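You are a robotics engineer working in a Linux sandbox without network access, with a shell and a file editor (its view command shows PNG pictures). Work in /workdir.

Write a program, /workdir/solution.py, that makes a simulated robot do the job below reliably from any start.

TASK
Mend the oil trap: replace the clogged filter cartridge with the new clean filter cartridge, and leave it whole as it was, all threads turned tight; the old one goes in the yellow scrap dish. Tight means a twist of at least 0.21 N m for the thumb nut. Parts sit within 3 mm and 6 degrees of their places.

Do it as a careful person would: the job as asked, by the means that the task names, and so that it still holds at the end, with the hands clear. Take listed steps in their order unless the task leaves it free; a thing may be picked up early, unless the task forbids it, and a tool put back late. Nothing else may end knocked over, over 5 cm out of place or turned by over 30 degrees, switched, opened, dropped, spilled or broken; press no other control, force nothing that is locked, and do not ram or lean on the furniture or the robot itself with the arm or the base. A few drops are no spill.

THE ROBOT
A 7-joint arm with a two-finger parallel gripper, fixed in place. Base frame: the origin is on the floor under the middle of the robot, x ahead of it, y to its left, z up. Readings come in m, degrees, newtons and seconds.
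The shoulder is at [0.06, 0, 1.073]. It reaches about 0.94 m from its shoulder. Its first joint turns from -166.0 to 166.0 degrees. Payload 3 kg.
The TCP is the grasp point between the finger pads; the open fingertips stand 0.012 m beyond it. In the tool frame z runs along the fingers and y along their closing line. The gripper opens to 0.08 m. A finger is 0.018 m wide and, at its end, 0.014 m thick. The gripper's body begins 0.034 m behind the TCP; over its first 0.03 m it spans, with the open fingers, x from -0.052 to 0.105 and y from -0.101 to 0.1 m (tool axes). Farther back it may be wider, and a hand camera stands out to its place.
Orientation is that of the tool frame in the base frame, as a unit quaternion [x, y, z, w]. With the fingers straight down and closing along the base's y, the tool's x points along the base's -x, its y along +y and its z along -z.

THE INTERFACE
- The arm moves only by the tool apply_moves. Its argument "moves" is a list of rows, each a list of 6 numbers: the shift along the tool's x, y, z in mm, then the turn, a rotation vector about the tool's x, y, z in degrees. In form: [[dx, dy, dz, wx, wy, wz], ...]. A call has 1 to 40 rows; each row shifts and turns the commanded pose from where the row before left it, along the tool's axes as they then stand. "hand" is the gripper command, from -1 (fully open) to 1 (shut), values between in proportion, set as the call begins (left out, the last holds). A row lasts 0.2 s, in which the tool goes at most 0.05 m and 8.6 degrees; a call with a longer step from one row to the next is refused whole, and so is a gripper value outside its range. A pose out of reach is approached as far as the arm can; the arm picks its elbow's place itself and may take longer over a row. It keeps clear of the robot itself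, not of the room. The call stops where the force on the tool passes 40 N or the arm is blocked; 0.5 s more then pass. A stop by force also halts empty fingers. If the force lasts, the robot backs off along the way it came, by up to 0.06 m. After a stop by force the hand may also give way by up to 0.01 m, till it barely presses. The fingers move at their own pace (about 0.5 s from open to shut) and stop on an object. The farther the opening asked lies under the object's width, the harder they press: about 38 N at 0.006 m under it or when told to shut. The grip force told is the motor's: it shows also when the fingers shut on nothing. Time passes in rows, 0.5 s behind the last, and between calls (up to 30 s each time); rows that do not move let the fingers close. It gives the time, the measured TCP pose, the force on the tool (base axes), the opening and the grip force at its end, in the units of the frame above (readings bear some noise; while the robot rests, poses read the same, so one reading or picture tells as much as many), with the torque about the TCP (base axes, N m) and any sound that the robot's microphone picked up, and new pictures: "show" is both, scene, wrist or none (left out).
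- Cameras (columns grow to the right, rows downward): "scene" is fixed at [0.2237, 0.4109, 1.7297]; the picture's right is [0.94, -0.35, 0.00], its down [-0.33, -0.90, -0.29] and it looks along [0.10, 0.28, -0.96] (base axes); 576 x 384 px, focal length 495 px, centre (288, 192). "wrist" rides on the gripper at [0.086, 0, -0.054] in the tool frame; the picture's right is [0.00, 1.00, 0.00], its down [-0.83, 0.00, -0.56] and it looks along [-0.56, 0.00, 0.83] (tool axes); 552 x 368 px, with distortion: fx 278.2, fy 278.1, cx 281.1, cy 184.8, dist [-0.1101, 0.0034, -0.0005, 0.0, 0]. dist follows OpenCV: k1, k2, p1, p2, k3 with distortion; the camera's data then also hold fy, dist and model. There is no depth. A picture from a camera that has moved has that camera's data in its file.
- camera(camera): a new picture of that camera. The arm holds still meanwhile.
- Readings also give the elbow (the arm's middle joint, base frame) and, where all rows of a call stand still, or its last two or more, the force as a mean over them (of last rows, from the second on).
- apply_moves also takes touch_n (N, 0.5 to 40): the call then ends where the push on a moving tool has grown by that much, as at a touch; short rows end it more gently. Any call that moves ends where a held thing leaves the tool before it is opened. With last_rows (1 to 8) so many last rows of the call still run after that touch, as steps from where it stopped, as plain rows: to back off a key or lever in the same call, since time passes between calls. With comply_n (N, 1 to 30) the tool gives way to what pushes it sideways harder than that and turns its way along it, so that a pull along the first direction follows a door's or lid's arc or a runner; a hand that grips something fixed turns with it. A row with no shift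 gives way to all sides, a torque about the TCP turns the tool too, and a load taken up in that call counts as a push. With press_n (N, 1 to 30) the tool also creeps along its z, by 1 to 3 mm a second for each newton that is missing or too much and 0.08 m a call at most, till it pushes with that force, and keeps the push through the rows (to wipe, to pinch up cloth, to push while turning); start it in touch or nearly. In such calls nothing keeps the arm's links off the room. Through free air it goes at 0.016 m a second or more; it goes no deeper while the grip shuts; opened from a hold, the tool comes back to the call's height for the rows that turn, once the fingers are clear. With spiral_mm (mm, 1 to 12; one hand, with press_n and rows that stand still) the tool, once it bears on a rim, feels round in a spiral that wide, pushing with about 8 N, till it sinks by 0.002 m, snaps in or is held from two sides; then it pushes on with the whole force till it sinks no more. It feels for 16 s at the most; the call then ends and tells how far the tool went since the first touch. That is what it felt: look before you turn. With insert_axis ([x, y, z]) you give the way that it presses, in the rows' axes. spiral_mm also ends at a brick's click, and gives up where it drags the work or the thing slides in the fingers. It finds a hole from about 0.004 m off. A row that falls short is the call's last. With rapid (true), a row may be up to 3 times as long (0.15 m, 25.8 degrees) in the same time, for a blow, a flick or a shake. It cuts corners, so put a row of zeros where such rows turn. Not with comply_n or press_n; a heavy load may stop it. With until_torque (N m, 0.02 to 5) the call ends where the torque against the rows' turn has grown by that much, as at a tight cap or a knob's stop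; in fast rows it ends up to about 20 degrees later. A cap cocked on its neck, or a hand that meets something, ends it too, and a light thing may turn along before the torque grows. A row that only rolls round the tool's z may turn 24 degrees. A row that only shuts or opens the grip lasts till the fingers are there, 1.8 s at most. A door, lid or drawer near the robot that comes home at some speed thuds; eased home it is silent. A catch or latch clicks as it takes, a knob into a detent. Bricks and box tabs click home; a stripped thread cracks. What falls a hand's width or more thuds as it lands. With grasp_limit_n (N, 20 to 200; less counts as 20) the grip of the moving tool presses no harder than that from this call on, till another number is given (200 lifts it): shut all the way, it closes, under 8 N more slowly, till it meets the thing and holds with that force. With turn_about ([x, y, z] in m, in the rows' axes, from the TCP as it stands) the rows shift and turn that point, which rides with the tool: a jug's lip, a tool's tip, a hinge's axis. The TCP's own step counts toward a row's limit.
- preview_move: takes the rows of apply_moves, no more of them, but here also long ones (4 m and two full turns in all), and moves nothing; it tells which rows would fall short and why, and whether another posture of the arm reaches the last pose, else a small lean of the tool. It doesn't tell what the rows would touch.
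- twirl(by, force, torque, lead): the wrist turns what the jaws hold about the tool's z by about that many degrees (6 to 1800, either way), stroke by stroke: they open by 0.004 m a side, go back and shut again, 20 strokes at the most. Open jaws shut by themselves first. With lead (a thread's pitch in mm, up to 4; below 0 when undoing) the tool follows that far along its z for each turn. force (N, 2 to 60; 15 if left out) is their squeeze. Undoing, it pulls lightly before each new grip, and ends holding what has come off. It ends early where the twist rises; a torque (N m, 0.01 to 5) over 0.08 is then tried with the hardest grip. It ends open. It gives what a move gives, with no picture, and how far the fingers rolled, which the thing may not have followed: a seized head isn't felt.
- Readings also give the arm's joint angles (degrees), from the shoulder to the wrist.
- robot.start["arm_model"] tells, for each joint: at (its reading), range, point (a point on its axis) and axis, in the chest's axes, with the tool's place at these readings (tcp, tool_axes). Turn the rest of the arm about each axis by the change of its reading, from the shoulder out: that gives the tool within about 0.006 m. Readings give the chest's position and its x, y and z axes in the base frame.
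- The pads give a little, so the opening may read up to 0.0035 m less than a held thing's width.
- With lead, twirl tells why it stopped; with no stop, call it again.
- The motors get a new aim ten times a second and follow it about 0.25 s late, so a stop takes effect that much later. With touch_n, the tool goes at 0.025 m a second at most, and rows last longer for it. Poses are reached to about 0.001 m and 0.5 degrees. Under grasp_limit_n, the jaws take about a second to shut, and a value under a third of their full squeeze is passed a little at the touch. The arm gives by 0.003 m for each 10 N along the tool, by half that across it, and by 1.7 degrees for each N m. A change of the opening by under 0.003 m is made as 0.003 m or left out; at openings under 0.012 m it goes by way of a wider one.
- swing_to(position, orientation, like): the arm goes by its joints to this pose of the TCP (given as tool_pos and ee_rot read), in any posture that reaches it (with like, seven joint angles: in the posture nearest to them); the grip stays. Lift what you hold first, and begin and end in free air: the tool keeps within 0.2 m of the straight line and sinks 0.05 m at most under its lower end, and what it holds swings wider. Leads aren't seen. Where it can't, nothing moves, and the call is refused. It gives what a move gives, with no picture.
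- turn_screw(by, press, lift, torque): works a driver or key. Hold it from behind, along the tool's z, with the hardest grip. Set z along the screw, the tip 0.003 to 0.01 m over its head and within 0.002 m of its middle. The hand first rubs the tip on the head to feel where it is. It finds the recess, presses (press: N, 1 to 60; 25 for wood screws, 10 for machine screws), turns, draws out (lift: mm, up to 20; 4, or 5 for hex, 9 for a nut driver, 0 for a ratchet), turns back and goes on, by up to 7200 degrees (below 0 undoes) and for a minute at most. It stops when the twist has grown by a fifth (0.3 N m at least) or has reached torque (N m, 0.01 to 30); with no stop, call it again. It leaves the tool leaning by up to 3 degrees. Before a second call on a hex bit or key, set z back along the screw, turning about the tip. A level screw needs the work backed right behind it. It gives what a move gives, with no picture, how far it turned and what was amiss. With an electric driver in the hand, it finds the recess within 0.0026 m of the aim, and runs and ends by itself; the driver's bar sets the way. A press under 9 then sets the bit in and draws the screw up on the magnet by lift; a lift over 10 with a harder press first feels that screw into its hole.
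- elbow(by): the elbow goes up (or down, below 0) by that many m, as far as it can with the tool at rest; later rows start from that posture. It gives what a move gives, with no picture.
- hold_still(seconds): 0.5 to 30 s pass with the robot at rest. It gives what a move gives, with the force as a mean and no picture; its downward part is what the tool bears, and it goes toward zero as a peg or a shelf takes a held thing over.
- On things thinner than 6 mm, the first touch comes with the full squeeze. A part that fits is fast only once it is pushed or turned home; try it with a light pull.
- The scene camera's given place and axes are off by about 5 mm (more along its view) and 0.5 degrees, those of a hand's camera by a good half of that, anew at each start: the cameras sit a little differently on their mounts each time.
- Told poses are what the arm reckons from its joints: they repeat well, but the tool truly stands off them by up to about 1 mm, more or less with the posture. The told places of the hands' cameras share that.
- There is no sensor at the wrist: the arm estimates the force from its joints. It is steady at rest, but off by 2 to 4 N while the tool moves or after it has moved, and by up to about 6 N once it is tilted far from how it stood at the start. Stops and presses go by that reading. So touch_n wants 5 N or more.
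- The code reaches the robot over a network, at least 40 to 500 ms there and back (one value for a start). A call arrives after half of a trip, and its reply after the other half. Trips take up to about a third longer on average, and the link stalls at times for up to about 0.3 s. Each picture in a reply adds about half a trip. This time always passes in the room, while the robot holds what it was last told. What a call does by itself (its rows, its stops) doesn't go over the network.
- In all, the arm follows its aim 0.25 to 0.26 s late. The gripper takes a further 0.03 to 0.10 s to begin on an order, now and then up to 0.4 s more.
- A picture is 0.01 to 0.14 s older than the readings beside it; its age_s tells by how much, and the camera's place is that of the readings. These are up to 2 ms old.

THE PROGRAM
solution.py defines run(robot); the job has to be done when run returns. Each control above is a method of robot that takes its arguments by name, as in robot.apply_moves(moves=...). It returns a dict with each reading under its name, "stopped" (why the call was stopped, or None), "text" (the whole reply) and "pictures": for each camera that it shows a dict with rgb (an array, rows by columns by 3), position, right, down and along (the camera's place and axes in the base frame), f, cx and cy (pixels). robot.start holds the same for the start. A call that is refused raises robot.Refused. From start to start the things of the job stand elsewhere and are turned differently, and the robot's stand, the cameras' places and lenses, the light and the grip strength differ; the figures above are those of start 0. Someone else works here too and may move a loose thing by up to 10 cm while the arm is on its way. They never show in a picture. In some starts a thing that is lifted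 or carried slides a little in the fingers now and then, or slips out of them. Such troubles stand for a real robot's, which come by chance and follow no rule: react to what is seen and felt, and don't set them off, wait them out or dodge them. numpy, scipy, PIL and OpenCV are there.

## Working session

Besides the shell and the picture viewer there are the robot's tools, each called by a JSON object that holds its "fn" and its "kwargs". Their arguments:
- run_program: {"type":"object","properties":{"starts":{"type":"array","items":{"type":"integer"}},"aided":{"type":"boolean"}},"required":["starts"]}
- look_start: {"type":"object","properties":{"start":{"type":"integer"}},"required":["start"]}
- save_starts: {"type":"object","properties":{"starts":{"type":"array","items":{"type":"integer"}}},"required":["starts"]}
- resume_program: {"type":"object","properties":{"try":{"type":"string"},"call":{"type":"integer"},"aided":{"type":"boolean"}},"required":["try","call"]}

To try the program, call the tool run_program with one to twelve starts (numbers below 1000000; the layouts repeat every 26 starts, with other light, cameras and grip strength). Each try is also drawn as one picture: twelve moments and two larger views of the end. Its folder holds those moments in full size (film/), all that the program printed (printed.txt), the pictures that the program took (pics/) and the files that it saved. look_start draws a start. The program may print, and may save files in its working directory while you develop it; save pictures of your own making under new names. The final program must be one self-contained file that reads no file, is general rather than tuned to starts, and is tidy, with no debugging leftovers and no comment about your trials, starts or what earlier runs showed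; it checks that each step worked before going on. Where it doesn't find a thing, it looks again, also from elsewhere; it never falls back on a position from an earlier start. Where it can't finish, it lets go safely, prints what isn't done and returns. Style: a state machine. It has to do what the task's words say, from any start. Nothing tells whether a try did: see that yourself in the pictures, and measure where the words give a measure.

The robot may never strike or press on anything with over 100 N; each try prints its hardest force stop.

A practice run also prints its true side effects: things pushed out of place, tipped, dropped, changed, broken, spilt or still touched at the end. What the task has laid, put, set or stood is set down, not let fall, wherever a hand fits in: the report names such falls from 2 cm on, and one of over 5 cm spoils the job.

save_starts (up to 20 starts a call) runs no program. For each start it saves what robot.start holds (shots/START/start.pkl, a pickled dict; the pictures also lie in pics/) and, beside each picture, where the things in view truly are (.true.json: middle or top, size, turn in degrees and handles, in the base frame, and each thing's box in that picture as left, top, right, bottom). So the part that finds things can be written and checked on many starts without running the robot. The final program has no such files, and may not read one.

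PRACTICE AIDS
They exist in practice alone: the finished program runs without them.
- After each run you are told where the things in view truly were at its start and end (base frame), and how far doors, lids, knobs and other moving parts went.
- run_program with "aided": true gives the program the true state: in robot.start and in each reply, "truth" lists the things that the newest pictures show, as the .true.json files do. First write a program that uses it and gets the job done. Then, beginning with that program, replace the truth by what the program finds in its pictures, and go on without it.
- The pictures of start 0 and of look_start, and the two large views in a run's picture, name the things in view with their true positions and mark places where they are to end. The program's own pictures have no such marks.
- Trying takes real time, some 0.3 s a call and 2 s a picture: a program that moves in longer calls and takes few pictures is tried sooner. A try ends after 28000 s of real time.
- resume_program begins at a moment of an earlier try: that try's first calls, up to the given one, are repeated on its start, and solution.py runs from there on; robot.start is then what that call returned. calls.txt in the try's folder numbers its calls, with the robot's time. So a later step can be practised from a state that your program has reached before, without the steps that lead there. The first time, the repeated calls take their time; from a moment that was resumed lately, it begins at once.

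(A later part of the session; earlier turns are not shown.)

```bash
cd /workdir && cat src/c_view.py src/d_find.py
```

```text
# -------------------------------------------------------------------- seeing

EDGE_CONTRAST = 6.0  # grey levels across 2 px at which an edge counts half


def grain_of(rgb):
    """The direction of the edges at each pixel, as a doubled angle of length up to 1."""
    dx, dy = (cv2.Sobel(rgb, cv2.CV_32F, *order, scale=0.25) for order in ((1, 0), (0, 1)))
    xx, yy, xy = (dx * dx).sum(2), (dy * dy).sum(2), (dx * dy).sum(2)
    return cv2.GaussianBlur(np.dstack([xx - yy, 2 * xy]) / (xx + yy + 2 * EDGE_CONTRAST ** 2)[..., None], (0, 0), 1.2)


class View:
    """A picture with its camera's place and lens."""

    def __init__(self, picture):
        self.rgb = cv2.GaussianBlur(picture["rgb"].astype(np.float32), (0, 0), 0.7)
        self.grain = grain_of(self.rgb)
        axes = Rotation.from_matrix(np.column_stack([picture[key] for key in ("right", "down", "along")]))
        self.pose = frame(picture["position"], axes.as_matrix())
        self.focal = np.array([picture["f"], picture.get("fy", picture["f"])])
        self.centre = np.array([picture["cx"], picture["cy"]])
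        self.dist = np.array(picture.get("dist", np.zeros(5)))
        self.gain = 1.0  # makes up for a picture that is too dark or too bright

    def shrunk(self, scale):
        """The same view with fewer pixels."""
        if scale > 0.95:
            return self
        small = copy(self)
        small.rgb = cv2.resize(self.rgb, None, fx=scale, fy=scale, interpolation=cv2.INTER_AREA)
        small.focal, small.centre = self.focal * scale, (self.centre + 0.5) * scale - 0.5
        small.grain = grain_of(small.rgb)
        return small

    def pixels(self, points):
        """Where points given in the camera's own frame show; far outside if they cannot."""
        depth = np.maximum(points[..., 2], 1e-4)
        x, y = points[..., 0] / depth, points[..., 1] / depth
        k1, k2, p1, p2, k3 = self.dist
        r2 = x * x + y * y
        gain = np.where(r2 < 2.4, 1 + r2 * (k1 + r2 * (k2 + r2 * k3)), 9.0)
        bent = (x * gain + 2 * p1 * x * y + p2 * (r2 + 2 * x * x), y * gain + p1 * (r2 + 2 * y * y) + 2 * p2 * x * y)
        return np.stack(bent, -1) * self.focal + self.centre

    def project(self, points):
        return self.pixels(carry(inverse(self.pose), points))

    def covers(self, pixels, margin=2):
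        rows, columns = self.rgb.shape[:2]
        return ((pixels >= margin) & (pixels <= (columns - 1 - margin, rows - 1 - margin))).all(-1)

    def sample(self, pixels, image=None):
        """The picture (or an image like it) at a table of pixels; 0 outside."""
        where = np.clip(pixels, -9, 9999).astype(np.float32)
        return cv2.remap(self.rgb if image is None else image, where, None, cv2.INTER_LINEAR)

    def painted(self, paint):
        """How well each pixel's colour goes with a paint, from 0 to 1."""
        return paint(*tones(self.rgb * self.gain)).astype(np.float32)

    def coloured(self, shape, pose):
        """How far the picture has a shape's colour where it would show at a pose, from 0 to 1."""
        colours = self.sample(self.project(carry(pose, shape.spots))[None])
        return ramp(shape.paint(*tones(colours * self.gain)).mean(), 0.15, 0.55)

    @cached_property
    def mat(self):
        return self.painted(mint)

    def likeness(self, points, ways):
        """How well the picture shows each row of a table of edge pieces (in the camera's frame), up to 1."""
        pixels = self.pixels(points)
        dx, dy = np.moveaxis(self.pixels(points + 1e-4 * ways) - pixels, -1, 0)
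        grain, size = self.sample(pixels, self.grain), np.hypot(dx, dy) + 1e-9
        shown = np.maximum((size * self.covers(pixels, 0)).sum(1), 0.6 * np.median(size, 1) * size.shape[1])
        return ((grain[..., 0] * (dy * dy - dx * dx) - grain[..., 1] * 2 * dx * dy) / size).sum(1) / shown

    def stands_out(self, shape, seen):
        """For poses in the camera's frame: how far the shape's colour differs from the ground round it as it should.
        Glass tints the board greener and the mat bluer."""
        inner = np.median(self.sample(self.pixels(carry_all(seen, shape.spots))), 1)[:, None]
        circle = ring(1.1 * np.hypot(shape.span, shape.middle[2]), 0, 0.012)[0]
        outer = self.sample(self.pixels(carry_all(seen, shape.middle[None]) + circle))
        if shape.glass:
            (_, blue, green), (_, ground_blue, ground_green) = tones(inner), tones(outer)
            greener = ramp(green - ground_green, 0.008, 0.022) * ramp(green - ground_green, 0.12, 0.08)
            bluer = ramp(blue - ground_blue, 0.1, 0.2) * ramp(np.minimum(green, ground_green), 0.08, 0.12)
            return ramp(np.maximum(greener, bluer).mean(1), 0.1, 0.55)
        ratio = np.log((outer + 6) / (inner + 6))
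        shade = ratio.mean(-1, keepdims=True)
        return ramp(length(ratio - shade) + 0.25 * np.abs(shade[..., 0]), 0.06, 0.12).mean(1) ** 2


class Sighting:
    """One thing in one picture; placed(x) is its pose in the camera's frame for the unknowns x."""

    def __init__(self, view, shape, placed, blockers=()):
        self.view, self.shape, self.placed, self.blockers = view, shape, placed, blockers

    def outline(self, x):
        """The edge points in plain view, with their pixels and the normals there."""
        pose = self.placed(x)
        points, ways = self.shape.edges(inverse(pose)[:3, 3])
        pixels = self.view.pixels(carry(pose, points))
        along = self.view.pixels(carry(pose, points + 1e-4 * ways)) - pixels
        keep = self.view.covers(pixels, 4)
        for shape, place in self.blockers:
            into = inverse(place)
            keep &= ~shape.hides(carry(into @ pose, points), into[:3, 3], 0.0008)
        normals = along[:, ::-1] * (1, -1) / (length(along)[:, None] + 1e-9)
        self.share = keep.mean()
        return points[keep], ways[keep], pixels[keep], normals[keep]

    def contrast(self, pixels, normals, offsets):
        """How fast the colour changes across the outline, at these offsets (px) from it."""
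        across = np.r_[offsets[0] - 1, offsets[0] - 0.5, offsets, offsets[-1] + 0.5, offsets[-1] + 1]
        line = pixels[:, None] + across[:, None] * normals[:, None]
        sideways = (normals[:, ::-1] * (1, -1))[:, None]
        colours = sum(self.view.sample(line + shift * sideways) for shift in (-1.5, 0, 1.5)) / 3
        return length(colours[:, 4:] - colours[:, :-4])

    def measure(self, x, reach):
        """Pairs the outline with the likeliest picture edge within reach (px)."""
        self.points, self.ways, pixels, self.normals = self.outline(x)
        self.found, self.trust = pixels, np.zeros(len(pixels))
        if not len(pixels):
            return
        offsets = np.arange(-reach - 0.5, reach + 0.6, 0.5)
        change = self.contrast(pixels, self.normals, offsets)
        before, here, after = change[:, :-2], change[:, 1:-1], change[:, 2:]
        merit = (here >= before) * (here > after) * here ** 2 / (here ** 2 + EDGE_CONTRAST ** 2)
        best = np.arange(len(pixels)), np.argmax(merit * np.exp(-(offsets[1:-1] / reach) ** 2), 1)
        bend = np.minimum(before[best] - 2 * here[best] + after[best], -1e-6)
        offset = offsets[1:-1][best[1]] + np.clip(0.25 * (before[best] - after[best]) / bend, -0.25, 0.25)
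        self.found, self.trust = pixels + offset[:, None] * self.normals, merit[best]

    def misfit(self, x):
        return ((self.view.pixels(carry(self.placed(x), self.points)) - self.found) * self.normals).sum(1)

    def support(self, x):
        """How well the picture bears out the visible outline, up to 1."""
        if self.share < 0.25:
            return 0.0
        pose = self.placed(x)
        return float(self.view.likeness(carry(pose, self.points)[None], self.ways[None] @ pose[:3, :3].T)[0])


def fit(sightings, spread, reaches=(6, 4, 2, 2), start=None):
    """The unknowns that lay the outlines on the picture edges; spread is how far each may be from 0."""
    spread = np.array(spread, float)
    x = np.zeros(len(spread)) if start is None else np.array(start, float)

    def misfits(at):
        return np.concatenate([sighting.misfit(at) for sighting in sightings])

    for reach in reaches:
        for sighting in sightings:
            sighting.measure(x, reach)
        trust = np.concatenate([sighting.trust for sighting in sightings])
        misfit = misfits(x)
        slopes = np.column_stack([(misfits(x + step) - misfit) * 100 for step in np.diag(spread / 100)])
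        change = np.zeros(len(x))
        for _ in range(8):
            weight = trust / (1 + ((misfit + slopes @ change) / (0.4 * reach)) ** 2) ** 2
            change = -np.linalg.solve(slopes.T @ (slopes * weight[:, None]) + np.eye(len(x)),
                                      slopes.T @ (weight * misfit) + x / spread)
        x = x + change * spread
    return x


def spun(poses, degrees):
    """The poses, each turned about its own z by its angle."""
    turns = np.tile(np.eye(4), (len(poses), 1, 1))
    turns[:, :3, :3] = Rotation.from_rotvec(np.outer(degrees, UP), degrees=True).as_matrix()
    return poses @ turns


def grid(centre, reach, step):
    """Points on a level disc."""
    line = step * np.arange(-(reach // step), reach // step + 1)
    shifts = np.stack(np.meshgrid(line, line, 0), -1).reshape(-1, 3)
    return centre + shifts[length(shifts) <= reach]


def posed(points, attitudes):
    """Poses at each of the points, turned like each of the attitudes."""
    poses = np.tile(attitudes, (len(points), 1, 1, 1))
    poses[:, :, :3, 3] = points[:, None]
    return poses.reshape(-1, 4, 4)


def yawed(angles, axes=np.eye(3)):
    """Poses at the origin: the axes, turned about the vertical by each of the angles."""
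    return np.array([frame(axes=turn("z", angle) @ axes) for angle in angles])


def in_batches(rate, items):
    """Rates many items a batch at a time, to spare memory."""
    return np.concatenate([rate(some) for some in np.array_split(items, len(items) // 2000 + 1)])


def likeliest(view, shape, shifts, stances, count=5, spacing=0.005, outlined=True):
    """Weighs each of the stances, moved by each of the shifts. Gives the poses at which the picture looks most like
    the shape, no two of them close together."""
    stances, painted = np.array(stances), view.painted(shape.paint)

    def poses(picks):
        moved = stances[picks % len(stances)]
        moved[:, :3, 3] += shifts[picks // len(stances)]
        return moved

    def eyes(picks):
        moved = poses(picks)
        return np.einsum("nji,nj->ni", moved[:, :3, :3], view.pose[:3, 3] - moved[:, :3, 3])

    def as_seen(picks):
        seen = inverse(view.pose) @ poses(picks)
        return spun(seen, bearing(eyes(picks).T)) if shape.round else seen

    def shown(picks):
        return view.covers(view.project(carry_all(poses(picks), shape.middle[None])[:, 0]), 0)

    def by_colour(picks):
        seen = as_seen(picks)
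        pixels = view.pixels(carry_all(seen, shape.spots))
        share = view.sample(pixels, painted).sum(1) / np.maximum(view.covers(pixels, 0).sum(1), 0.8 * len(shape.spots))
        return share * view.stands_out(shape, seen) if shape.glass else share

    def by_outline(picks):
        seen = as_seen(picks)
        return view.likeness(carry_all(seen, points), carry_all(seen, ways) - seen[:, None, :3, 3])

    kept = np.flatnonzero(in_batches(shown, np.arange(len(shifts) * len(stances))))
    if not len(kept):
        return []
    score = in_batches(by_colour, kept)
    if outlined:
        sights = in_batches(eyes, kept)
        eye = np.median(sights, 0)
        if shape.round:
            eye = np.array([np.median(length(sights[:, :2])), 0, eye[2]])
        points, ways = (part[::max(1, len(part) // 70)] for part in shape.edges(eye))
        best = np.argsort(-score)[:max(1, np.sum(score > 0.6 * score.max()))]
        kept, score = kept[best], score[best] * in_batches(by_outline, kept[best])
    found, feet = [], in_batches(lambda picks: poses(picks)[:, :3, 3].copy(), kept)
    while len(found) < count and score.max() > 0:
        found.extend(poses(kept[[score.argmax()]]))
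        score[length(feet - found[-1][:3, 3]) < spacing] = 0
    return found


def tumbles(shape):
    """Attitudes in which a shape leans every way."""
    if shape.round:
        return np.vstack([yawed(360 * shares(1 + 360 * np.sin(np.radians(tilt)), 15), tilted(tilt))
                          for tilt in range(0, 181 if shape is NUT else 91, 15)])
    return np.vstack([yawed(360 * shares(360 * np.cos(np.radians(slope)), 7), turn("xy", (roll, slope)))
                      for slope in range(4, 70, 8) for roll in (-45, 0, 45, 90)])


def likeliest_tumbled(views, shape, middles, count=16):
    """Weighs all attitudes at those of the middles that have the shape's colour. Gives the poses at which all the
    pictures look most like the shape."""
    core = copy(shape)
    core.spots = shape.middle + 0.004 * np.vstack([np.eye(3), -np.eye(3)])
    painted = [view.painted(shape.paint) for view in views]

    def by_colour(poses, spots):
        return np.mean([view.sample(view.project(carry_all(poses, spots)), paint).mean(1)
                        for view, paint in zip(views, painted)], 0)

    def as_blob(poses):
        return by_colour(poses, core.spots) * np.mean([view.stands_out(core, inverse(view.pose) @ poses)
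                                                       for view in views], 0)

    def by_outline(poses, view):
        seen = inverse(view.pose) @ poses
        points, ways = (part[::max(1, len(part) // 50)] for part in shape.edges(inverse(seen[0])[:3, 3]))
        return view.likeness(carry_all(seen, points), carry_all(seen, ways) - seen[:, None, :3, 3])

    middles = middles[np.argsort(-in_batches(as_blob, posed(middles - shape.middle, yawed([0]))))[:1000]]
    rated = []
    for attitude in tumbles(shape):
        poses = posed(middles, [attitude]) @ frame(-shape.middle)
        colour = by_colour(poses, shape.spots)
        best = np.argsort(-colour, kind="stable")[:500 if shape.round else 40]
        score = colour[best] * np.mean([by_outline(poses[best], view) for view in views], 0)
        rated.append((score.max(), poses[best[score.argmax()]]))
    return [pose for _, pose in sorted(rated, key=lambda pair: -pair[0])[:count]]


def settle_in(looks, shape, pose):
    """Support and pose of a shape's best fit near a pose, in several views with their blockers; it may turn any way."""
    pivot = pose @ frame(shape.middle)

    def placed(view):
        return lambda x: inverse(view.pose) @ pivot @ nudge(x) @ frame(-shape.middle)

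    sightings = [Sighting(view, shape, placed(view), [(other, inverse(view.pose) @ place) for other, place in blockers])
                 for view, blockers in looks]
    x = fit(sightings, [0.005] * 3 + [15, 15, 1e-7 if shape.round else 15], (6, 5, 4, 3, 2, 2))
    pose = pivot @ nudge(x) @ frame(-shape.middle)
    supports = sorted(sighting.support(x) * sighting.view.coloured(shape, pose) for sighting in sightings)
    return np.mean(supports[-2:]), pose


def settle(view, shape, pose, spread, axes=np.eye(3), blockers=(), reaches=(5, 3, 2)):
    """Support and pose of a shape's best fit near a pose; it may shift along and turn about the axes by spread."""
    pivot = frame(carry(pose, shape.middle), axes)
    into, rest = inverse(view.pose), inverse(pivot) @ pose
    sighting = Sighting(view, shape, lambda x: into @ pivot @ nudge(x) @ rest,
                        [(other, into @ place) for other, place in blockers])
    x = fit([sighting], np.maximum(spread, 1e-7), reaches)
    return sighting.support(x), pivot @ nudge(x) @ rest
```

```bash
cd /workdir && cat src/g_eyes.py
```

```text
# ------------------------------------------------------------------ the eyes

SURROUNDINGS = Solid(0, 0, (0.39, 0.21), at=(0, -0.025))  # where things are looked for, in the board's frame
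ROLLING_ROOM = 0.05  # a thing that has fallen is looked for so much farther out
SEARCH_STEP = 2.5  # px between the poses that a search tries
WIDE_STEP = 0.004  # the least distance between them in a wide search
TUMBLE_STEP = 0.005  # and the distance between them in a search through all attitudes
BOARD_BRIGHTNESS = (80, 120)  # grey levels of the board for which the paints are made
# Shares of a shape's crisp support: no need to look further; more than chance gives a free fit; enough to go by.
SURE, PLAIN_TO_SEE, FOUND = 0.85, 0.78, 0.6


class Eyes:
    """Finds the things in the cameras' pictures and notes their poses."""

    def __init__(self, robot, arm, bench):
        self.robot, self.arm, self.bench = robot, arm, bench
        self.corrections = {"scene": np.eye(4), "wrist": np.eye(4)}  # of the cameras' told places
        self.gains = {"scene": 1.0, "wrist": 1.0}
        self.depth_doubt = 0.006  # of the hand's camera, until it is calibrated

    def view(self, camera="wrist"):
        view = View(self.robot.camera(camera=camera)["pictures"][camera])
        view.pose = view.pose @ self.corrections[camera]
        view.gain = self.gains[camera] = self.gain_for(view) or self.gains[camera]
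        return view

    def gain_for(self, view):
        """The gain that gives the board its usual brightness; None where too little of it shows."""
        if self.bench.board.pose is None:
            return None
        pixels = view.project(carry(self.bench.board.pose, BOARD.spots))
        if view.covers(pixels).sum() < 16:
            return None
        light = np.percentile(view.sample(pixels[None, view.covers(pixels)])[..., 1], 40) + 1
        return float(np.clip(light, *BOARD_BRIGHTNESS) / light)

    def blockers(self, view, thing):
        """What may stand between a camera and a thing: the other things, and the hand or its fingers."""
        rides = close_by(view.pose, self.arm.pose, 0.15, np.inf)
        hand = Shape(finger_solids(self.arm.width)) if rides else hand_shape(FULL_OPENING)
        return [(hand, self.arm.pose), *self.bench.others(thing)]

    def best(self, view, thing, poses, spread, axes=np.eye(3), wary=False):
        """Support, as a share of a crisp one, and pose of the best fit that begins at one of the poses."""
        fits, shape = [(0.0, None)], self.bench.whole(thing)
        for pose in poses:
            yaws = not shape.round or shape.lies(pose)
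            support, pose = settle(view, shape, pose, np.multiply(spread, (1, 1, 1, 1, 1, yaws)), axes,
                                   self.blockers(view, thing))
            if wary and thing.shape in (CLEAN, CLOGGED, BOWL):
                support *= view.stands_out(shape, inverse(view.pose) @ pose[None])[0]
            fits.append((support, pose))
        support, pose = max(fits, key=lambda pair: pair[0])
        return support / shape.crisp, pose

    def match_board(self, view):
        ray = view.pose[:3, 2]
        centre = view.pose[:3, 3] + ray * (BOARD_TOP - view.pose[2, 3]) / ray[2]
        rough = likeliest(view, BOARD, grid(centre, 0.6, 0.02), yawed(range(0, 180, 6)), 5, 0.07, False)
        poses = [pose for near in rough for pose in likeliest(
            view, BOARD, grid(near[:3, 3], 0.04, 0.004), yawed(range(-10, 11), near[:3, :3]), 1)]
        return self.best(view, self.bench.board, poses, (0.01, 0.01, 0, 0, 0, 3))

    def find_board(self, view):
        fits = []
        for gain in (1.0, 0.6, 1.6):
            view.gain = gain
            fits.append(self.match_board(view))
        support, pose = max(fits, key=lambda pair: pair[0])
        if support < FOUND:
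            return False
        self.bench.board.put(pose if pose[:3, 1] @ (pose[:3, 3] - SHOULDER) > 0 else pose @ upright(0, 0, 0, 180))
        view.gain = self.gain_for(view) or 1.0
        self.bench.mat_views.append(view)
        return True

    def stances(self, view, thing, centre, step, swing):
        """For each way in which a thing can rest: its attitudes, and how high its middle then is."""
        shape = thing.shape
        if not shape.round:
            turns = np.arange(-swing, swing, np.degrees(step / shape.span))
            turns += 0 if thing.pose is None else bearing(thing.pose[:3, 0])
            on_edge = thing.fallen or thing.pose is not None and thing.lying
            return [(yawed(turns), shape.middle[2])] + [(yawed(turns - 90, LYING), shape.half_width)] * bool(on_edge)
        stances = [(yawed([0]), shape.middle[2])]
        if shape is NUT and thing.fallen:
            stances.append((yawed([0], tilted(180)), shape.middle[2]))
        if shape in (CLEAN, CLOGGED) or shape is BOWL and (thing.fallen or thing.lying):
            turns = bearing(view.pose[:3, 3] - centre) + np.arange(-90, 90, np.degrees(step / shape.middle[2]))
            stances.append((yawed(turns, LYING), shape.half_width))
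        return stances

    def search(self, view, thing, centre, reach, swing=90):
        """Support and pose of the best match for a thing at rest within reach of a point."""
        bench, shape, wide = self.bench, self.bench.whole(thing), reach > 0.05
        fine = SEARCH_STEP * length(view.pose[:3, 3] - centre) / view.focal[0]
        step = max(fine, WIDE_STEP * wide)
        points = grid(centre, reach, step)
        points[:, 2] = bench.floor(points, thing)
        points = points[SURROUNDINGS.beside(carry(inverse(bench.board.pose), points)) < ROLLING_ROOM * thing.fallen]
        others = [other for other in bench.things if other.pose is not None and other is not bench.dish
                  and other.holder is not self.arm and not other.is_part_of(thing)]
        hand, tool = self.blockers(view, thing)[0]
        into = inverse(tool)
        points = points[~(hand.hides(carry(into, points + shape.middle), carry(into, view.pose[:3, 3]), 0.005) & wide)]
        for other in others * (thing is not bench.trap):
            middles, eye = (carry(inverse(other.pose), point) for point in (points + shape.middle, view.pose[:3, 3]))
            points = points[(other.shape.distance(middles) > 0.005) & ~(other.shape.hides(middles, eye) & wide)]
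        doubt = self.depth_doubt * (fine < 0.003)
        points = np.vstack([points + UP * height for height in np.unique(np.arange(-2, 3) * doubt * (not wide))])
        coarse = view.shrunk(fine / step)
        poses = [self.same_way(thing, pose) for attitudes, height in self.stances(view, thing, centre, step, swing)
                 for pose in likeliest(coarse, shape, points + UP * height, attitudes @ frame(-shape.middle),
                                       *((12, shape.span / 4) if wide else (4,)))
                 if all(gap(shape, pose, other.shape, other.pose) > -0.004 for other in others)]
        return self.best(view, thing, poses, (0.005, 0.005, doubt, 0, 0, 5), wary=wide)

    def grounded(self, view, thing, pose):
        """A pose that its fit has taken across the board's edge goes along the line of sight to the floor there."""
        middle = carry(pose, thing.shape.middle)
        rise, sight = self.bench.floor(middle, thing) - underside(thing.shape, pose), view.pose[:3, 3] - middle
        return frame(sight * rise / sight[2]) @ pose if abs(abs(rise) - BOARD_THICKNESS) < 0.001 else pose

    def match(self, view, thing, centre=None, reach=0.13):
        """Support and pose of a thing where it was or, unless it is plainly there, round about. One view is too
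        little to find a tumbled thing anew."""
        fits = [(0.0, None)]
        if thing.pose is not None:
            starts = [frame(shift) @ thing.pose for shift in grid(0, 0.003 * thing.shape.glass, 0.002)]
            height, tilt = (0.001, 1.5) if thing.askew else (self.depth_doubt, 0)
            fits.append(self.best(view, thing, starts, (0.003, 0.003, height, tilt, tilt, 2)))
            if thing.tumbled:
                return fits[-1]
            if fits[-1][0] < SURE or self.depth_doubt:
                fits.append(self.search(view, thing, thing.middle, 0.02, 8))
        if max(support for support, _ in fits) < (FOUND if thing.shape.glass else SURE):
            fits.append(self.search(view, thing, thing.middle if centre is None else centre, reach))
        support, pose = max(fits, key=lambda pair: pair[0])
        return support, self.grounded(view, thing, pose) if support and thing is not self.bench.trap else pose

    def spot(self, view, thing, centre=None, reach=0.13):
        """Notes where a thing shows, and gives the support; 0 where it does not show."""
        support, pose = self.match(view, thing, centre, reach)
        if support < FOUND:
            return 0.0
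        thing.put(pose)
        return support

    def perches(self, thing, centre, reach):
        """The points within reach at which a thing's middle can be while it touches the bench or another thing."""
        points = grid(centre, reach, TUMBLE_STEP)
        points[:, 2] = self.bench.floor(points)
        points = np.vstack([points + UP * height for height in np.arange(0, STUD_TOP + BAR.height, TUMBLE_STEP)])
        room = points[:, 2] - self.bench.floor(points)
        for shape, pose in self.bench.others(thing):
            room = np.minimum(room, np.maximum(shape.distance(carry(inverse(pose), points)), 0.01 * (shape is DISH)))
        return points[(room > 0.004) & (room < np.hypot(thing.shape.span, thing.shape.middle[2]) + TUMBLE_STEP)]

    def spot_tumbled(self, looks, thing, centre, reach):
        """Notes where a fallen thing shows, in whatever attitude, from views on different sides of a point. Gives
        the support; 0 where it does not show."""
        shape = thing.shape
        starts = likeliest_tumbled([view.shrunk(0.7) for view, _ in looks], shape, self.perches(thing, centre, reach))
        starts += [pose for view, _ in looks for support, pose in [self.search(view, thing, centre, reach)] if support]
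        fits = [settle_in(looks, shape, start) for start in starts]
        for support, pose in sorted(fits, key=lambda pair: -pair[0]):
            if support >= FOUND * shape.crisp and self.bench.could_be(thing, pose):
                thing.put(self.same_way(thing, pose))
                self.bench.bed(thing)
                return support / shape.crisp
        return 0.0

    def same_way(self, thing, pose):
        """Only a nut shows which end is its top. Other things stand upright unless they are known not to; if they
        lie, it is the end that it was, or the end that points away from where they have toppled."""
        if thing.shape is NUT:
            return pose
        origin = next(place for place in (thing.fallen_at, thing.pose, self.bench.board.pose) if place is not None)
        if thing.shape.lies(pose):
            top = origin[:3, 2] if lean(origin) > 45 else carry(pose, thing.shape.middle) - origin[:3, 3]
        else:
            top = -UP if lean(origin) > 170 else UP
        return pose if pose[:3, 2] @ top > 0 else thing.shape.flipped(pose)

    def see_held(self, view, thing):
        """Notes how a thing sits in the fingers. Its weight may have drawn it down; that it has been knocked askew
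        is believed only where nothing else fits."""
        if thing.shape.glass:
            return
        tool, spread = self.arm.pose, (0.0005, 0.0005, 0.0015, 0.3, 0.5, 0.3)
        sunk = np.outer(np.arange(-0.002, 0.018, 0.001), -tool[2, :3] * (1, 0, 1))
        askew = np.array([*product(np.arange(-0.012, 0.0121, 0.001), [0], np.arange(-0.006, 0.018, 0.001))])
        support, pose = self.best(view, thing, [thing.pose], spread, tool[:3, :3])
        for shifts, angles, least in ((sunk, [0], FOUND), (askew, range(-24, 25, 2), SURE)):
            if shifts is sunk or support < SURE:
                stances = [tool @ frame(axes=turn("y", angle)) @ thing.local for angle in angles]
                starts = likeliest(view, thing.shape, shifts @ tool[:3, :3].T, stances, 3, 0.002)
                other_support, other_pose = self.best(view, thing, starts, spread, tool[:3, :3])
                if other_support > max(least, support + 0.08):
                    support, pose = other_support, other_pose
        if support >= FOUND:
            thing.put(pose, self.arm)

    def see_seated(self, view, part):
        """Whether a part shows where it is thought to sit on the trap."""
        support, pose = self.best(view, part, [part.pose], (0.001, 0.001, 0.001, 0, 0, 1))
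        return support >= FOUND and close_by(pose, part.pose, 0.003)

    def see_fallen_in(self, view, part):
        """Whether a fallen part shows on its seat or caught a little above it; notes where."""
        trap = self.bench.trap
        seat = trap.pose @ part.seat
        starts = [raised(seat, height) for height in np.arange(0, 0.02, 0.0035)]
        support, pose = self.best(view, part, starts, (0.002, 0.002, 0.002, 0, 0, 1))
        if support < FOUND or length((pose - seat)[:2, 3]) > 0.006:
            return False
        part.put(pose, trap)
        return True

    def gauge(self, looks, nut):
        """Where a nut is on its stud, from views on different sides of it; None if it does not show."""
        def placed(view):
            return lambda x: inverse(view.pose) @ frame(x) @ nut.pose

        sightings = [Sighting(view, NUT, placed(view), [(shape, inverse(view.pose) @ pose) for shape, pose in blockers])
                     for view, blockers in looks]
        fits = []
        for start in 0.0025 * np.vstack([np.zeros(3), np.eye(3), -np.eye(3)]):
            shift = fit(sightings, [0.003] * 3, (6, 4, 2, 2), start)
            fits.append((np.mean([sighting.support(shift) for sighting in sightings]), shift))
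        support, shift = max(fits, key=lambda pair: pair[0])
        return frame(shift) @ nut.pose if support >= FOUND * NUT.crisp else None

    def calibrate(self, looks):
        """Finds how the hand's camera really sits, from views of the trap and where each of them puts it."""
        trap = self.bench.trap
        slopes = np.vstack([np.hstack([-view.pose[:3, :3], np.eye(3)[:, :2]]) for view, _ in looks])
        rough = np.linalg.lstsq(slopes, np.concatenate([pose[:3, 3] - UP * BOARD_TOP for _, pose in looks]), None)[0]
        start = upright(*rough[3:], BOARD_TOP, bearing(trap.pose[:3, 0]))

        def block(x):
            return start @ upright(x[6], x[7], 0, x[8])

        def placed(view):
            return lambda x: inverse(view.pose @ nudge(x[:6])) @ block(x)

        sightings = [Sighting(view, self.bench.whole(trap), placed(view)) for view, _ in looks]
        x = fit(sightings, [0.005] * 3 + [0.3] * 3 + [0.003, 0.003, 2], (8, 6, 4, 3, 2, 2), np.r_[rough[:3], [0] * 6])
        if min(sighting.support(x) for sighting in sightings) < FOUND * BASE.crisp:
            return False
        self.corrections["wrist"] = self.corrections["wrist"] @ nudge(x[:6])
        self.depth_doubt = 0.0
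        trap.put(block(x))
        for view, _ in looks:
            view.pose = view.pose @ nudge(x[:6])
            self.bench.mat_views.append(view)
        return True

    def align_scene(self, shift):
        """Moves the scene camera, and what it has found, by its error."""
        view = self.bench.mat_views[0]
        self.corrections["scene"] = self.corrections["scene"] @ frame(view.pose[:3, :3].T @ shift)
        view.pose = frame(shift) @ view.pose
        for thing in (self.bench.board, self.bench.dish, self.bench.clean):
            if thing.pose is not None:
                thing.put(frame(shift) @ thing.pose)
```

```bash
cd /workdir && cat src/h_hand.py
```

```text
# -------------------------------------------------------------- the handling

CLEAR_HEIGHT = BOARD_TOP + 0.14  # what travels above this passes over everything on the board
CLOSE_HEIGHT, LOOKOUT_HEIGHT = BOARD_TOP + 0.15, BOARD_TOP + 0.27  # of the fingertips, for a close or a wide look
LOOKOUT_ROLLS = (0, 110, -80)
GUARD_FORCE, TOUCH_FORCE, RUBBING_FORCE, DRAGGING_FORCE = 11, 7, 10, 7
SPIRAL_RADIUS = 0.004
WIDTH_TOLERANCE, REST_TOLERANCE, HOME_TOLERANCE = 0.005, 0.005, 0.0025


class Handling:
    """Picks things up, sets them down and seats them; it looks before each of these and checks after it."""

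    def __init__(self, robot):
        self.arm, self.bench = Arm(robot), Bench()
        self.eyes = Eyes(robot, self.arm, self.bench)
        self.missing = None  # the thing that the last search has not found

    @property
    def held(self):
        return next((thing for thing in self.bench.things if thing.holder is self.arm), None)

    def grasps(self, thing):
        return abs(self.arm.width - thing.width_for(self.arm.pose)) < WIDTH_TOLERANCE

    def release(self, thing):
        self.arm.fingers(thing.opening_for(self.arm.pose))

    def check_hold(self):
        if self.held and not self.grasps(self.held):
            raise Trouble(f"the {self.held.name} has slipped out of the fingers")

    def hover(self, tool, height=CLEAR_HEIGHT):
        """The pose, raised where needed so that the hand and what it holds are above a height."""
        lowest = underside(hand_shape(FULL_OPENING), tool)
        if self.held:
            lowest = min(lowest, underside(self.held.shape, tool @ self.held.local))
        return raised(tool, max(0.0, height - lowest))

    def travel(self, goal):
        """Goes straight up until all is clear, and then to a pose that is just as clear."""
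        clear = self.hover(self.arm.aim)
        self.arm.go(*[clear] * (not close_by(clear, self.arm.aim)), goal)
        self.check_hold()

    def withdraw(self, height=CLEAR_HEIGHT):
        """Goes straight up with care, from wherever the hand has come to be."""
        self.arm.aim = self.arm.pose
        self.arm.feel(self.hover(self.arm.aim, height), 2 * GUARD_FORCE)

    def straighten(self, aside=0):
        """Brings the arm into its plain posture, well above the things, pointing at the board or aside of it."""
        self.withdraw(LOOKOUT_HEIGHT)
        if close_by(self.hover(self.arm.pose, LOOKOUT_HEIGHT), self.arm.pose, 0.03):
            toward = self.arm if self.bench.board.pose is None else self.bench.board
            self.arm.straighten(azimuth(toward.pose[:3, 3]) + aside)

    def descend(self, goal):
        """Moves over a pose, and comes down to it with care; the last stretch runs along the fingers' pads."""
        path = [goal]
        if abs(goal[2, 1]) > 0.1:
            path.insert(0, frame(0.025 * (UP - goal[2, 1] * goal[:3, 1])) @ goal)
        self.arm.go(raised(path[0], self.arm.aim[2, 3] - path[0][2, 3]))
        touched = any(self.arm.feel(pose, GUARD_FORCE) for pose in path)
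        self.check_hold()
        if touched and self.arm.cramped and lean(goal) < 170:
            self.bench.barred.append(goal)
        if touched:
            raise Trouble("something is in the way of the hand")

    def lookout(self, point, roll, height=LOOKOUT_HEIGHT):
        """A high pose of the tool from which the hand's camera sees all round a point."""
        axes = tool_axes(azimuth(point) + roll)
        return drawn_in(self.hover(frame(point + (height - BOARD_TOP - 0.09) / 2 * axes[:, 0], axes), height))

    def look_down(self, thing, point, roll):
        self.travel(self.lookout(point, roll))
        return self.eyes.spot(self.eyes.view(), thing, point, 0.15)

    def look_round(self, thing, point, reach, height):
        looks = []
        for roll in LOOKOUT_ROLLS:
            self.travel(self.lookout(point, roll, height))
            view = self.eyes.view()
            looks.append((view, self.eyes.blockers(view, thing)))
        return self.eyes.spot_tumbled(looks, thing, point, reach)

    def look_closely(self, thing):
        """Whether a tumbled thing plainly shows near where it is thought to be; if not, that is left as it was."""
        last = thing.pose
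        if self.look_round(thing, thing.middle, 0.05, CLOSE_HEIGHT) < PLAIN_TO_SEE:
            thing.put(last)
        return thing.pose is not last

    def sight(self, thing, point, roll):
        """Whether a thing shows round a point. A doubtful sighting counts once another look bears it out."""
        if thing.tumbled:
            return self.look_round(thing, point, 0.16, LOOKOUT_HEIGHT) and self.look_closely(thing)
        support = self.look_down(thing, point, roll)
        if not support or support >= SURE and not thing.shape.glass:
            return bool(support)
        seen = thing.middle
        return self.look_down(thing, seen, 0 if roll else LOOKOUT_ROLLS[1]) and length(thing.middle - seen) < 0.01

    def seek(self, thing):
        """Looks for a thing from above, first where it was and then all over the board and round it."""
        last, self.missing = thing.pose, None
        views = [] if last is None else [(thing.middle, roll) for roll in LOOKOUT_ROLLS[:1 if thing.tumbled else 3]]
        tiles = carry(self.bench.board.pose, [(x, y, 0) for x in (0, 0.25, -0.25) for y in (-0.11, 0.08)])
        for point, roll in views + [(point, 0) for point in tiles]:
            if self.sight(thing, point, roll):
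                return
            thing.put(last)
        self.missing = thing
        raise Trouble(f"the {thing.name} is not to be found")

    def look_again(self, thing):
        """Sees where a thing is that the hand has just moved."""
        if not (self.look_closely(thing) if thing.tumbled else self.eyes.spot(self.eyes.view(), thing)):
            self.seek(thing)

    def reach_round(self, thing, grips):
        """Brings the open fingers round a thing, with the first of the grips; follows it if it has been moved."""
        sighted = thing.holder or thing
        for attempt in range(4):
            grip, pose = next(iter(grips()), None), thing.pose
            if grip is None:
                raise Trouble(f"the hand cannot get at the {thing.name}")
            self.arm.fingers(thing.opening_for(grip))
            self.travel(drawn_in(self.hover(grip)))
            if not self.eyes.spot(self.eyes.view(), sighted):
                self.seek(sighted)
            elif close_by(thing.follow(grip, pose), grip):
                grip, pose = thing.follow(grip, pose), thing.pose
                self.descend(grip)
                if thing.holder is None and thing is not self.bench.trap and not thing.shape.glass:
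                    support, seen = self.eyes.match(self.eyes.view(), thing)
                    if support >= SURE:
                        thing.put(seen)
                    elif support < FOUND and attempt == 0:
                        continue
                if close_by(thing.follow(grip, pose), grip, 0.005):
                    return
        raise Trouble(f"the {thing.name} does not stay where it is seen")

    def clasp(self, thing):
        """Shuts the fingers on a thing, which that brings between their middles."""
        self.arm.fingers(0, thing.squeeze)
        if not self.grasps(thing):
            self.release(thing)
            raise Trouble(f"the fingers have missed the {thing.name}")
        thing.put(thing.pose, self.arm)
        thing.local[1, 3] -= carry(thing.local, thing.shape.middle)[1]
        if not thing.awry:
            thing.fallen_at = None

    def pick(self, thing, grips=None):
        """Takes a thing up, unless it is in the hand already; a part is drawn off the trap with care."""
        if self.held is thing:
            return
        mounted = thing.holder is self.bench.trap
        self.reach_round(thing, grips or (lambda: self.bench.grips(thing)))
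        self.clasp(thing)
        if mounted and self.arm.feel(raised(self.arm.aim, 0.03), GUARD_FORCE + 2):
            raise Trouble(f"the {thing.name} does not come off")

    def line_up(self, thing, goals, target=None):
        """Carries a held thing over the first of the goals that it can be brought to, and sees it and the target
        in one picture. Gives the goal and the tool's pose for it."""
        for _ in range(4):
            ways = ((goal, tool) for goal in goals()
                    for tool in self.bench.holds(thing, thing.local, goal, roll_of(self.arm.pose))[:1])
            goal, tool = next(ways, (None, None))
            if goal is None:
                raise Trouble(f"the {thing.name} cannot be brought to its place as it is held")
            self.travel(drawn_in(self.hover(tool)))
            goal = self.aim_anew(thing, goal, target)
            if goal is None:
                self.seek(target)
            elif close_by(self.bench.hold_like(thing, goal, tool), tool):
                return goal, self.bench.hold_like(thing, goal, tool)
        raise Trouble(f"the {thing.name} cannot be lined up with its place")

    def aim_anew(self, thing, goal, target):
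        """Sees how a thing is held, and gives the goal as the target now stands; None if that does not show."""
        view = self.eyes.view()
        self.eyes.see_held(view, thing)
        if target is None:
            return goal
        local = inverse(target.pose) @ goal
        return target.pose @ local if self.eyes.spot(view, target) else None

    def lower(self, thing, goal, tool):
        """Lowers a held thing until it touches, or clearly below the goal; gives how far above the goal it is."""
        self.arm.go(raised(tool, self.arm.aim[2, 3] - tool[2, 3]))
        self.arm.feel(raised(tool, -0.009), TOUCH_FORCE, slow=0.017)
        self.check_hold()
        return (thing.pose - goal)[2, 3]

    def let_go(self, thing, pose, holder=None):
        """Opens the fingers, rises, and sees that the thing has stayed behind."""
        in_hand, thing.outlined = thing.local, False
        self.release(thing)
        thing.put(pose, holder)
        self.travel(self.hover(self.arm.aim))
        if thing.tumbled:
            return self.look_again(thing)
        view = self.eyes.view()
        if holder is None and self.eyes.spot(view, thing) \
                or holder and self.eyes.spot(view, holder) and self.eyes.see_seated(view, thing):
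            return
        self.arm.fingers(0, thing.squeeze)
        if self.grasps(thing):
            thing.holder, thing.local = self.arm, in_hand
            raise Trouble(f"the {thing.name} has stuck to a finger")
        self.release(thing)
        self.seek(holder or thing)
        if holder and not self.eyes.see_seated(self.eyes.view(), thing):
            self.trace(thing)
            raise Trouble(f"the {thing.name} has not stayed in its place")

    def set_down(self, thing, goals, target=None):
        """Sets a held thing down at a goal; glass may touch early, having slid in the fingers unseen."""
        goal, tool = self.line_up(thing, goals, target)
        if not -REST_TOLERANCE < self.lower(thing, goal, tool) < REST_TOLERANCE + 0.015 * thing.shape.glass:
            self.bench.blocked.append((thing.shape, goal))
            raise Trouble(f"the {thing.name} does not come to rest at its place")
        self.let_go(thing, goal)

    def park(self, thing):
        self.set_down(thing, lambda: self.bench.parking(thing))

    def carry_trap(self, place):
        """Carries the whole trap by its bar straight to a place, just above the board."""
        arm, trap = self.arm, self.bench.trap
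        self.pick(trap, lambda: (grip for grip in self.bench.grips(trap)
                                 if in_reach(place @ inverse(trap.pose) @ grip)))
        tool = place @ inverse(trap.pose) @ arm.pose
        arm.send(arm.rows_through([raised(arm.aim, 0.013), raised(tool, 0.013)], 0.008))
        self.check_hold()
        arm.send(rows_between(arm.aim, raised(arm.aim, -0.013), 0.002))
        self.let_go(trap, upright(*trap.pose[:2, 3], place[2, 3], bearing(trap.pose[:3, 0])))

    def drag(self, thing):
        """Draws a thing that the fingers cannot get round into the open, pressing on it with one of their tips."""
        arm, start, way = self.arm, thing.pose, self.bench.way_out(thing)
        if way is None:
            raise Trouble(f"the hand cannot get at the {thing.name}")
        touch, place = way
        arm.fingers(FULL_OPENING)
        self.travel(drawn_in(self.hover(touch)))
        if self.eyes.spot(self.eyes.view(), thing) and close_by(thing.pose, start, 0.004, np.inf):
            touch = frame((thing.pose - start)[:3, 3]) @ touch
            self.descend(raised(touch, 0.008))
            if arm.feel(raised(touch, -0.005), TOUCH_FORCE, slow=0.013):
                arm.send(rows_between(arm.aim, frame((place - start)[:3, 3]) @ arm.aim, 0.004),
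                         press_n=DRAGGING_FORCE, insert_axis=(-touch[2, :3]).tolist())
                thing.put(place)
            self.withdraw()
        self.look_again(thing)

    def tip_over(self, thing):
        """Lays the bar flat that stands on its edge, with a finger against its top."""
        arm, start = self.arm, thing.pose
        first, last, place = self.bench.push_over(thing)
        arm.fingers(PUSH_OPENING)
        self.travel(drawn_in(self.hover(first)))
        if self.eyes.spot(self.eyes.view(), thing) and close_by(thing.pose, start, 0.004, 5):
            self.descend(first)
            arm.feel(last, TOUCH_FORCE, slow=PUSH_STROKE)
            thing.put(place)
            thing.fallen_at = start
            self.withdraw()
        self.look_again(thing)

    def shift(self, thing):
        """Moves a thing to a better place; a lying one is set right there if the grip allows it."""
        bench, loose = self.bench, thing.holder is None
        if bench.push_over(thing):
            return self.tip_over(thing)
        if loose and next(bench.grips(thing), None) is None:
            return self.drag(thing)
        self.pick(thing, lambda: bench.righting_grips(thing) or bench.grips(thing))
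        if loose and (way := bench.way_in(thing, self.arm.aim)):
            self.arm.go(*way)
            self.check_hold()
        self.park(thing)

    def fetch(self, thing, goals):
        """Takes a thing with a grip that can bring it to one of the goals, if need be by way of free places."""
        def serves(held):
            balanced = thing.shape.round or abs(inverse(held)[0, 3]) < 0.02
            return balanced and any(self.bench.holds(thing, held, goal) for goal in goals())

        def grips():
            return (grip for grip in self.bench.grips(thing) if not thing.awry and serves(inverse(grip) @ thing.pose))

        for _ in range(5):
            if not thing.fallen and serves(thing.local) if self.held is thing else next(grips(), None) is not None:
                break
            self.shift(thing)
        self.pick(thing, grips)

    def trace(self, thing):
        """Finds a thing that has slipped out of the fingers: back on the trap, or lying about."""
        trap, last = self.bench.trap, thing.pose
        thing.put(upright(*thing.middle[:2], BOARD_TOP, bearing(last[:3, 0])))
        thing.fallen_at = None if thing is trap else thing.pose
        self.release(thing)
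        self.travel(self.hover(self.arm.aim))
        if thing.seat is not None and length((trap.pose @ thing.seat - last)[:2, 3]) < 0.03:
            view = self.eyes.view()
            if self.eyes.spot(view, trap) and self.eyes.see_fallen_in(view, thing):
                return
        self.seek(thing)

    def put_down_here(self, thing):
        """Lowers what the hand holds until something bears it, and lets go of it there."""
        depth = underside(thing.shape, thing.pose) - BOARD_TOP + 0.02
        if not self.arm.feel(raised(self.arm.aim, -depth), TOUCH_FORCE, slow=0.03):
            raise Trouble(f"nothing bears the {thing.name}")
        thing.put(thing.pose)
        self.release(thing)

    def rub_home(self, part, goal):
        """Presses a part that has met a rim, and rubs it round in a widening spiral; tells whether it sank home."""
        start, angles = self.arm.aim, np.arange(0, 1441, 36)
        home = min(goal[2, 3] + HOME_TOLERANCE, part.pose[2, 3] - 0.002)
        path = [frame(SPIRAL_RADIUS * angle / angles[-1] * turn("z", angle)[:, 0]) @ start for angle in angles]
        rows = [row_between(*pair) for pair in zip(path, path[1:])]
        for first in range(0, len(rows), 4):
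            self.arm.send(rows[first:first + 4], press_n=RUBBING_FORCE, insert_axis=(-start[2, :3]).tolist())
            self.check_hold()
            if part.pose[2, 3] < home:
                self.arm.send([STILL] * 2, press_n=RUBBING_FORCE / 2, insert_axis=(-start[2, :3]).tolist())
                return True
        return False

    def seat(self, part, entry, rest=0.0, push=0):
        """Puts a part on the trap. Above its seat, it first meets the trap at entry and comes to lie at rest."""
        trap = self.bench.trap

        def goals():
            return [raised(trap.pose @ part.seat, rest)]

        if part.holder is trap and not part.fallen:
            return
        self.fetch(part, goals)
        goal, tool = self.line_up(part, goals, trap)
        self.descend(raised(tool, entry - rest + 0.01))
        goal = self.aim_anew(part, goal, trap)
        if goal is None or not close_by(self.bench.hold_like(part, goal, tool), tool):
            raise Trouble(f"the {part.name} is no longer over its seat")
        height = self.lower(part, goal, self.bench.hold_like(part, goal, tool))
        if height < -REST_TOLERANCE or height > HOME_TOLERANCE and not self.rub_home(part, goal):
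            self.withdraw()
            part.fallen_at = part.pose
            self.park(part)
            raise Trouble(f"the {part.name} has not gone home, and is to be gripped afresh")
        if push:
            self.arm.feel(raised(self.arm.aim, -0.012), push - TOUCH_FORCE, slow=0.012)
        self.let_go(part, goal, trap)
```

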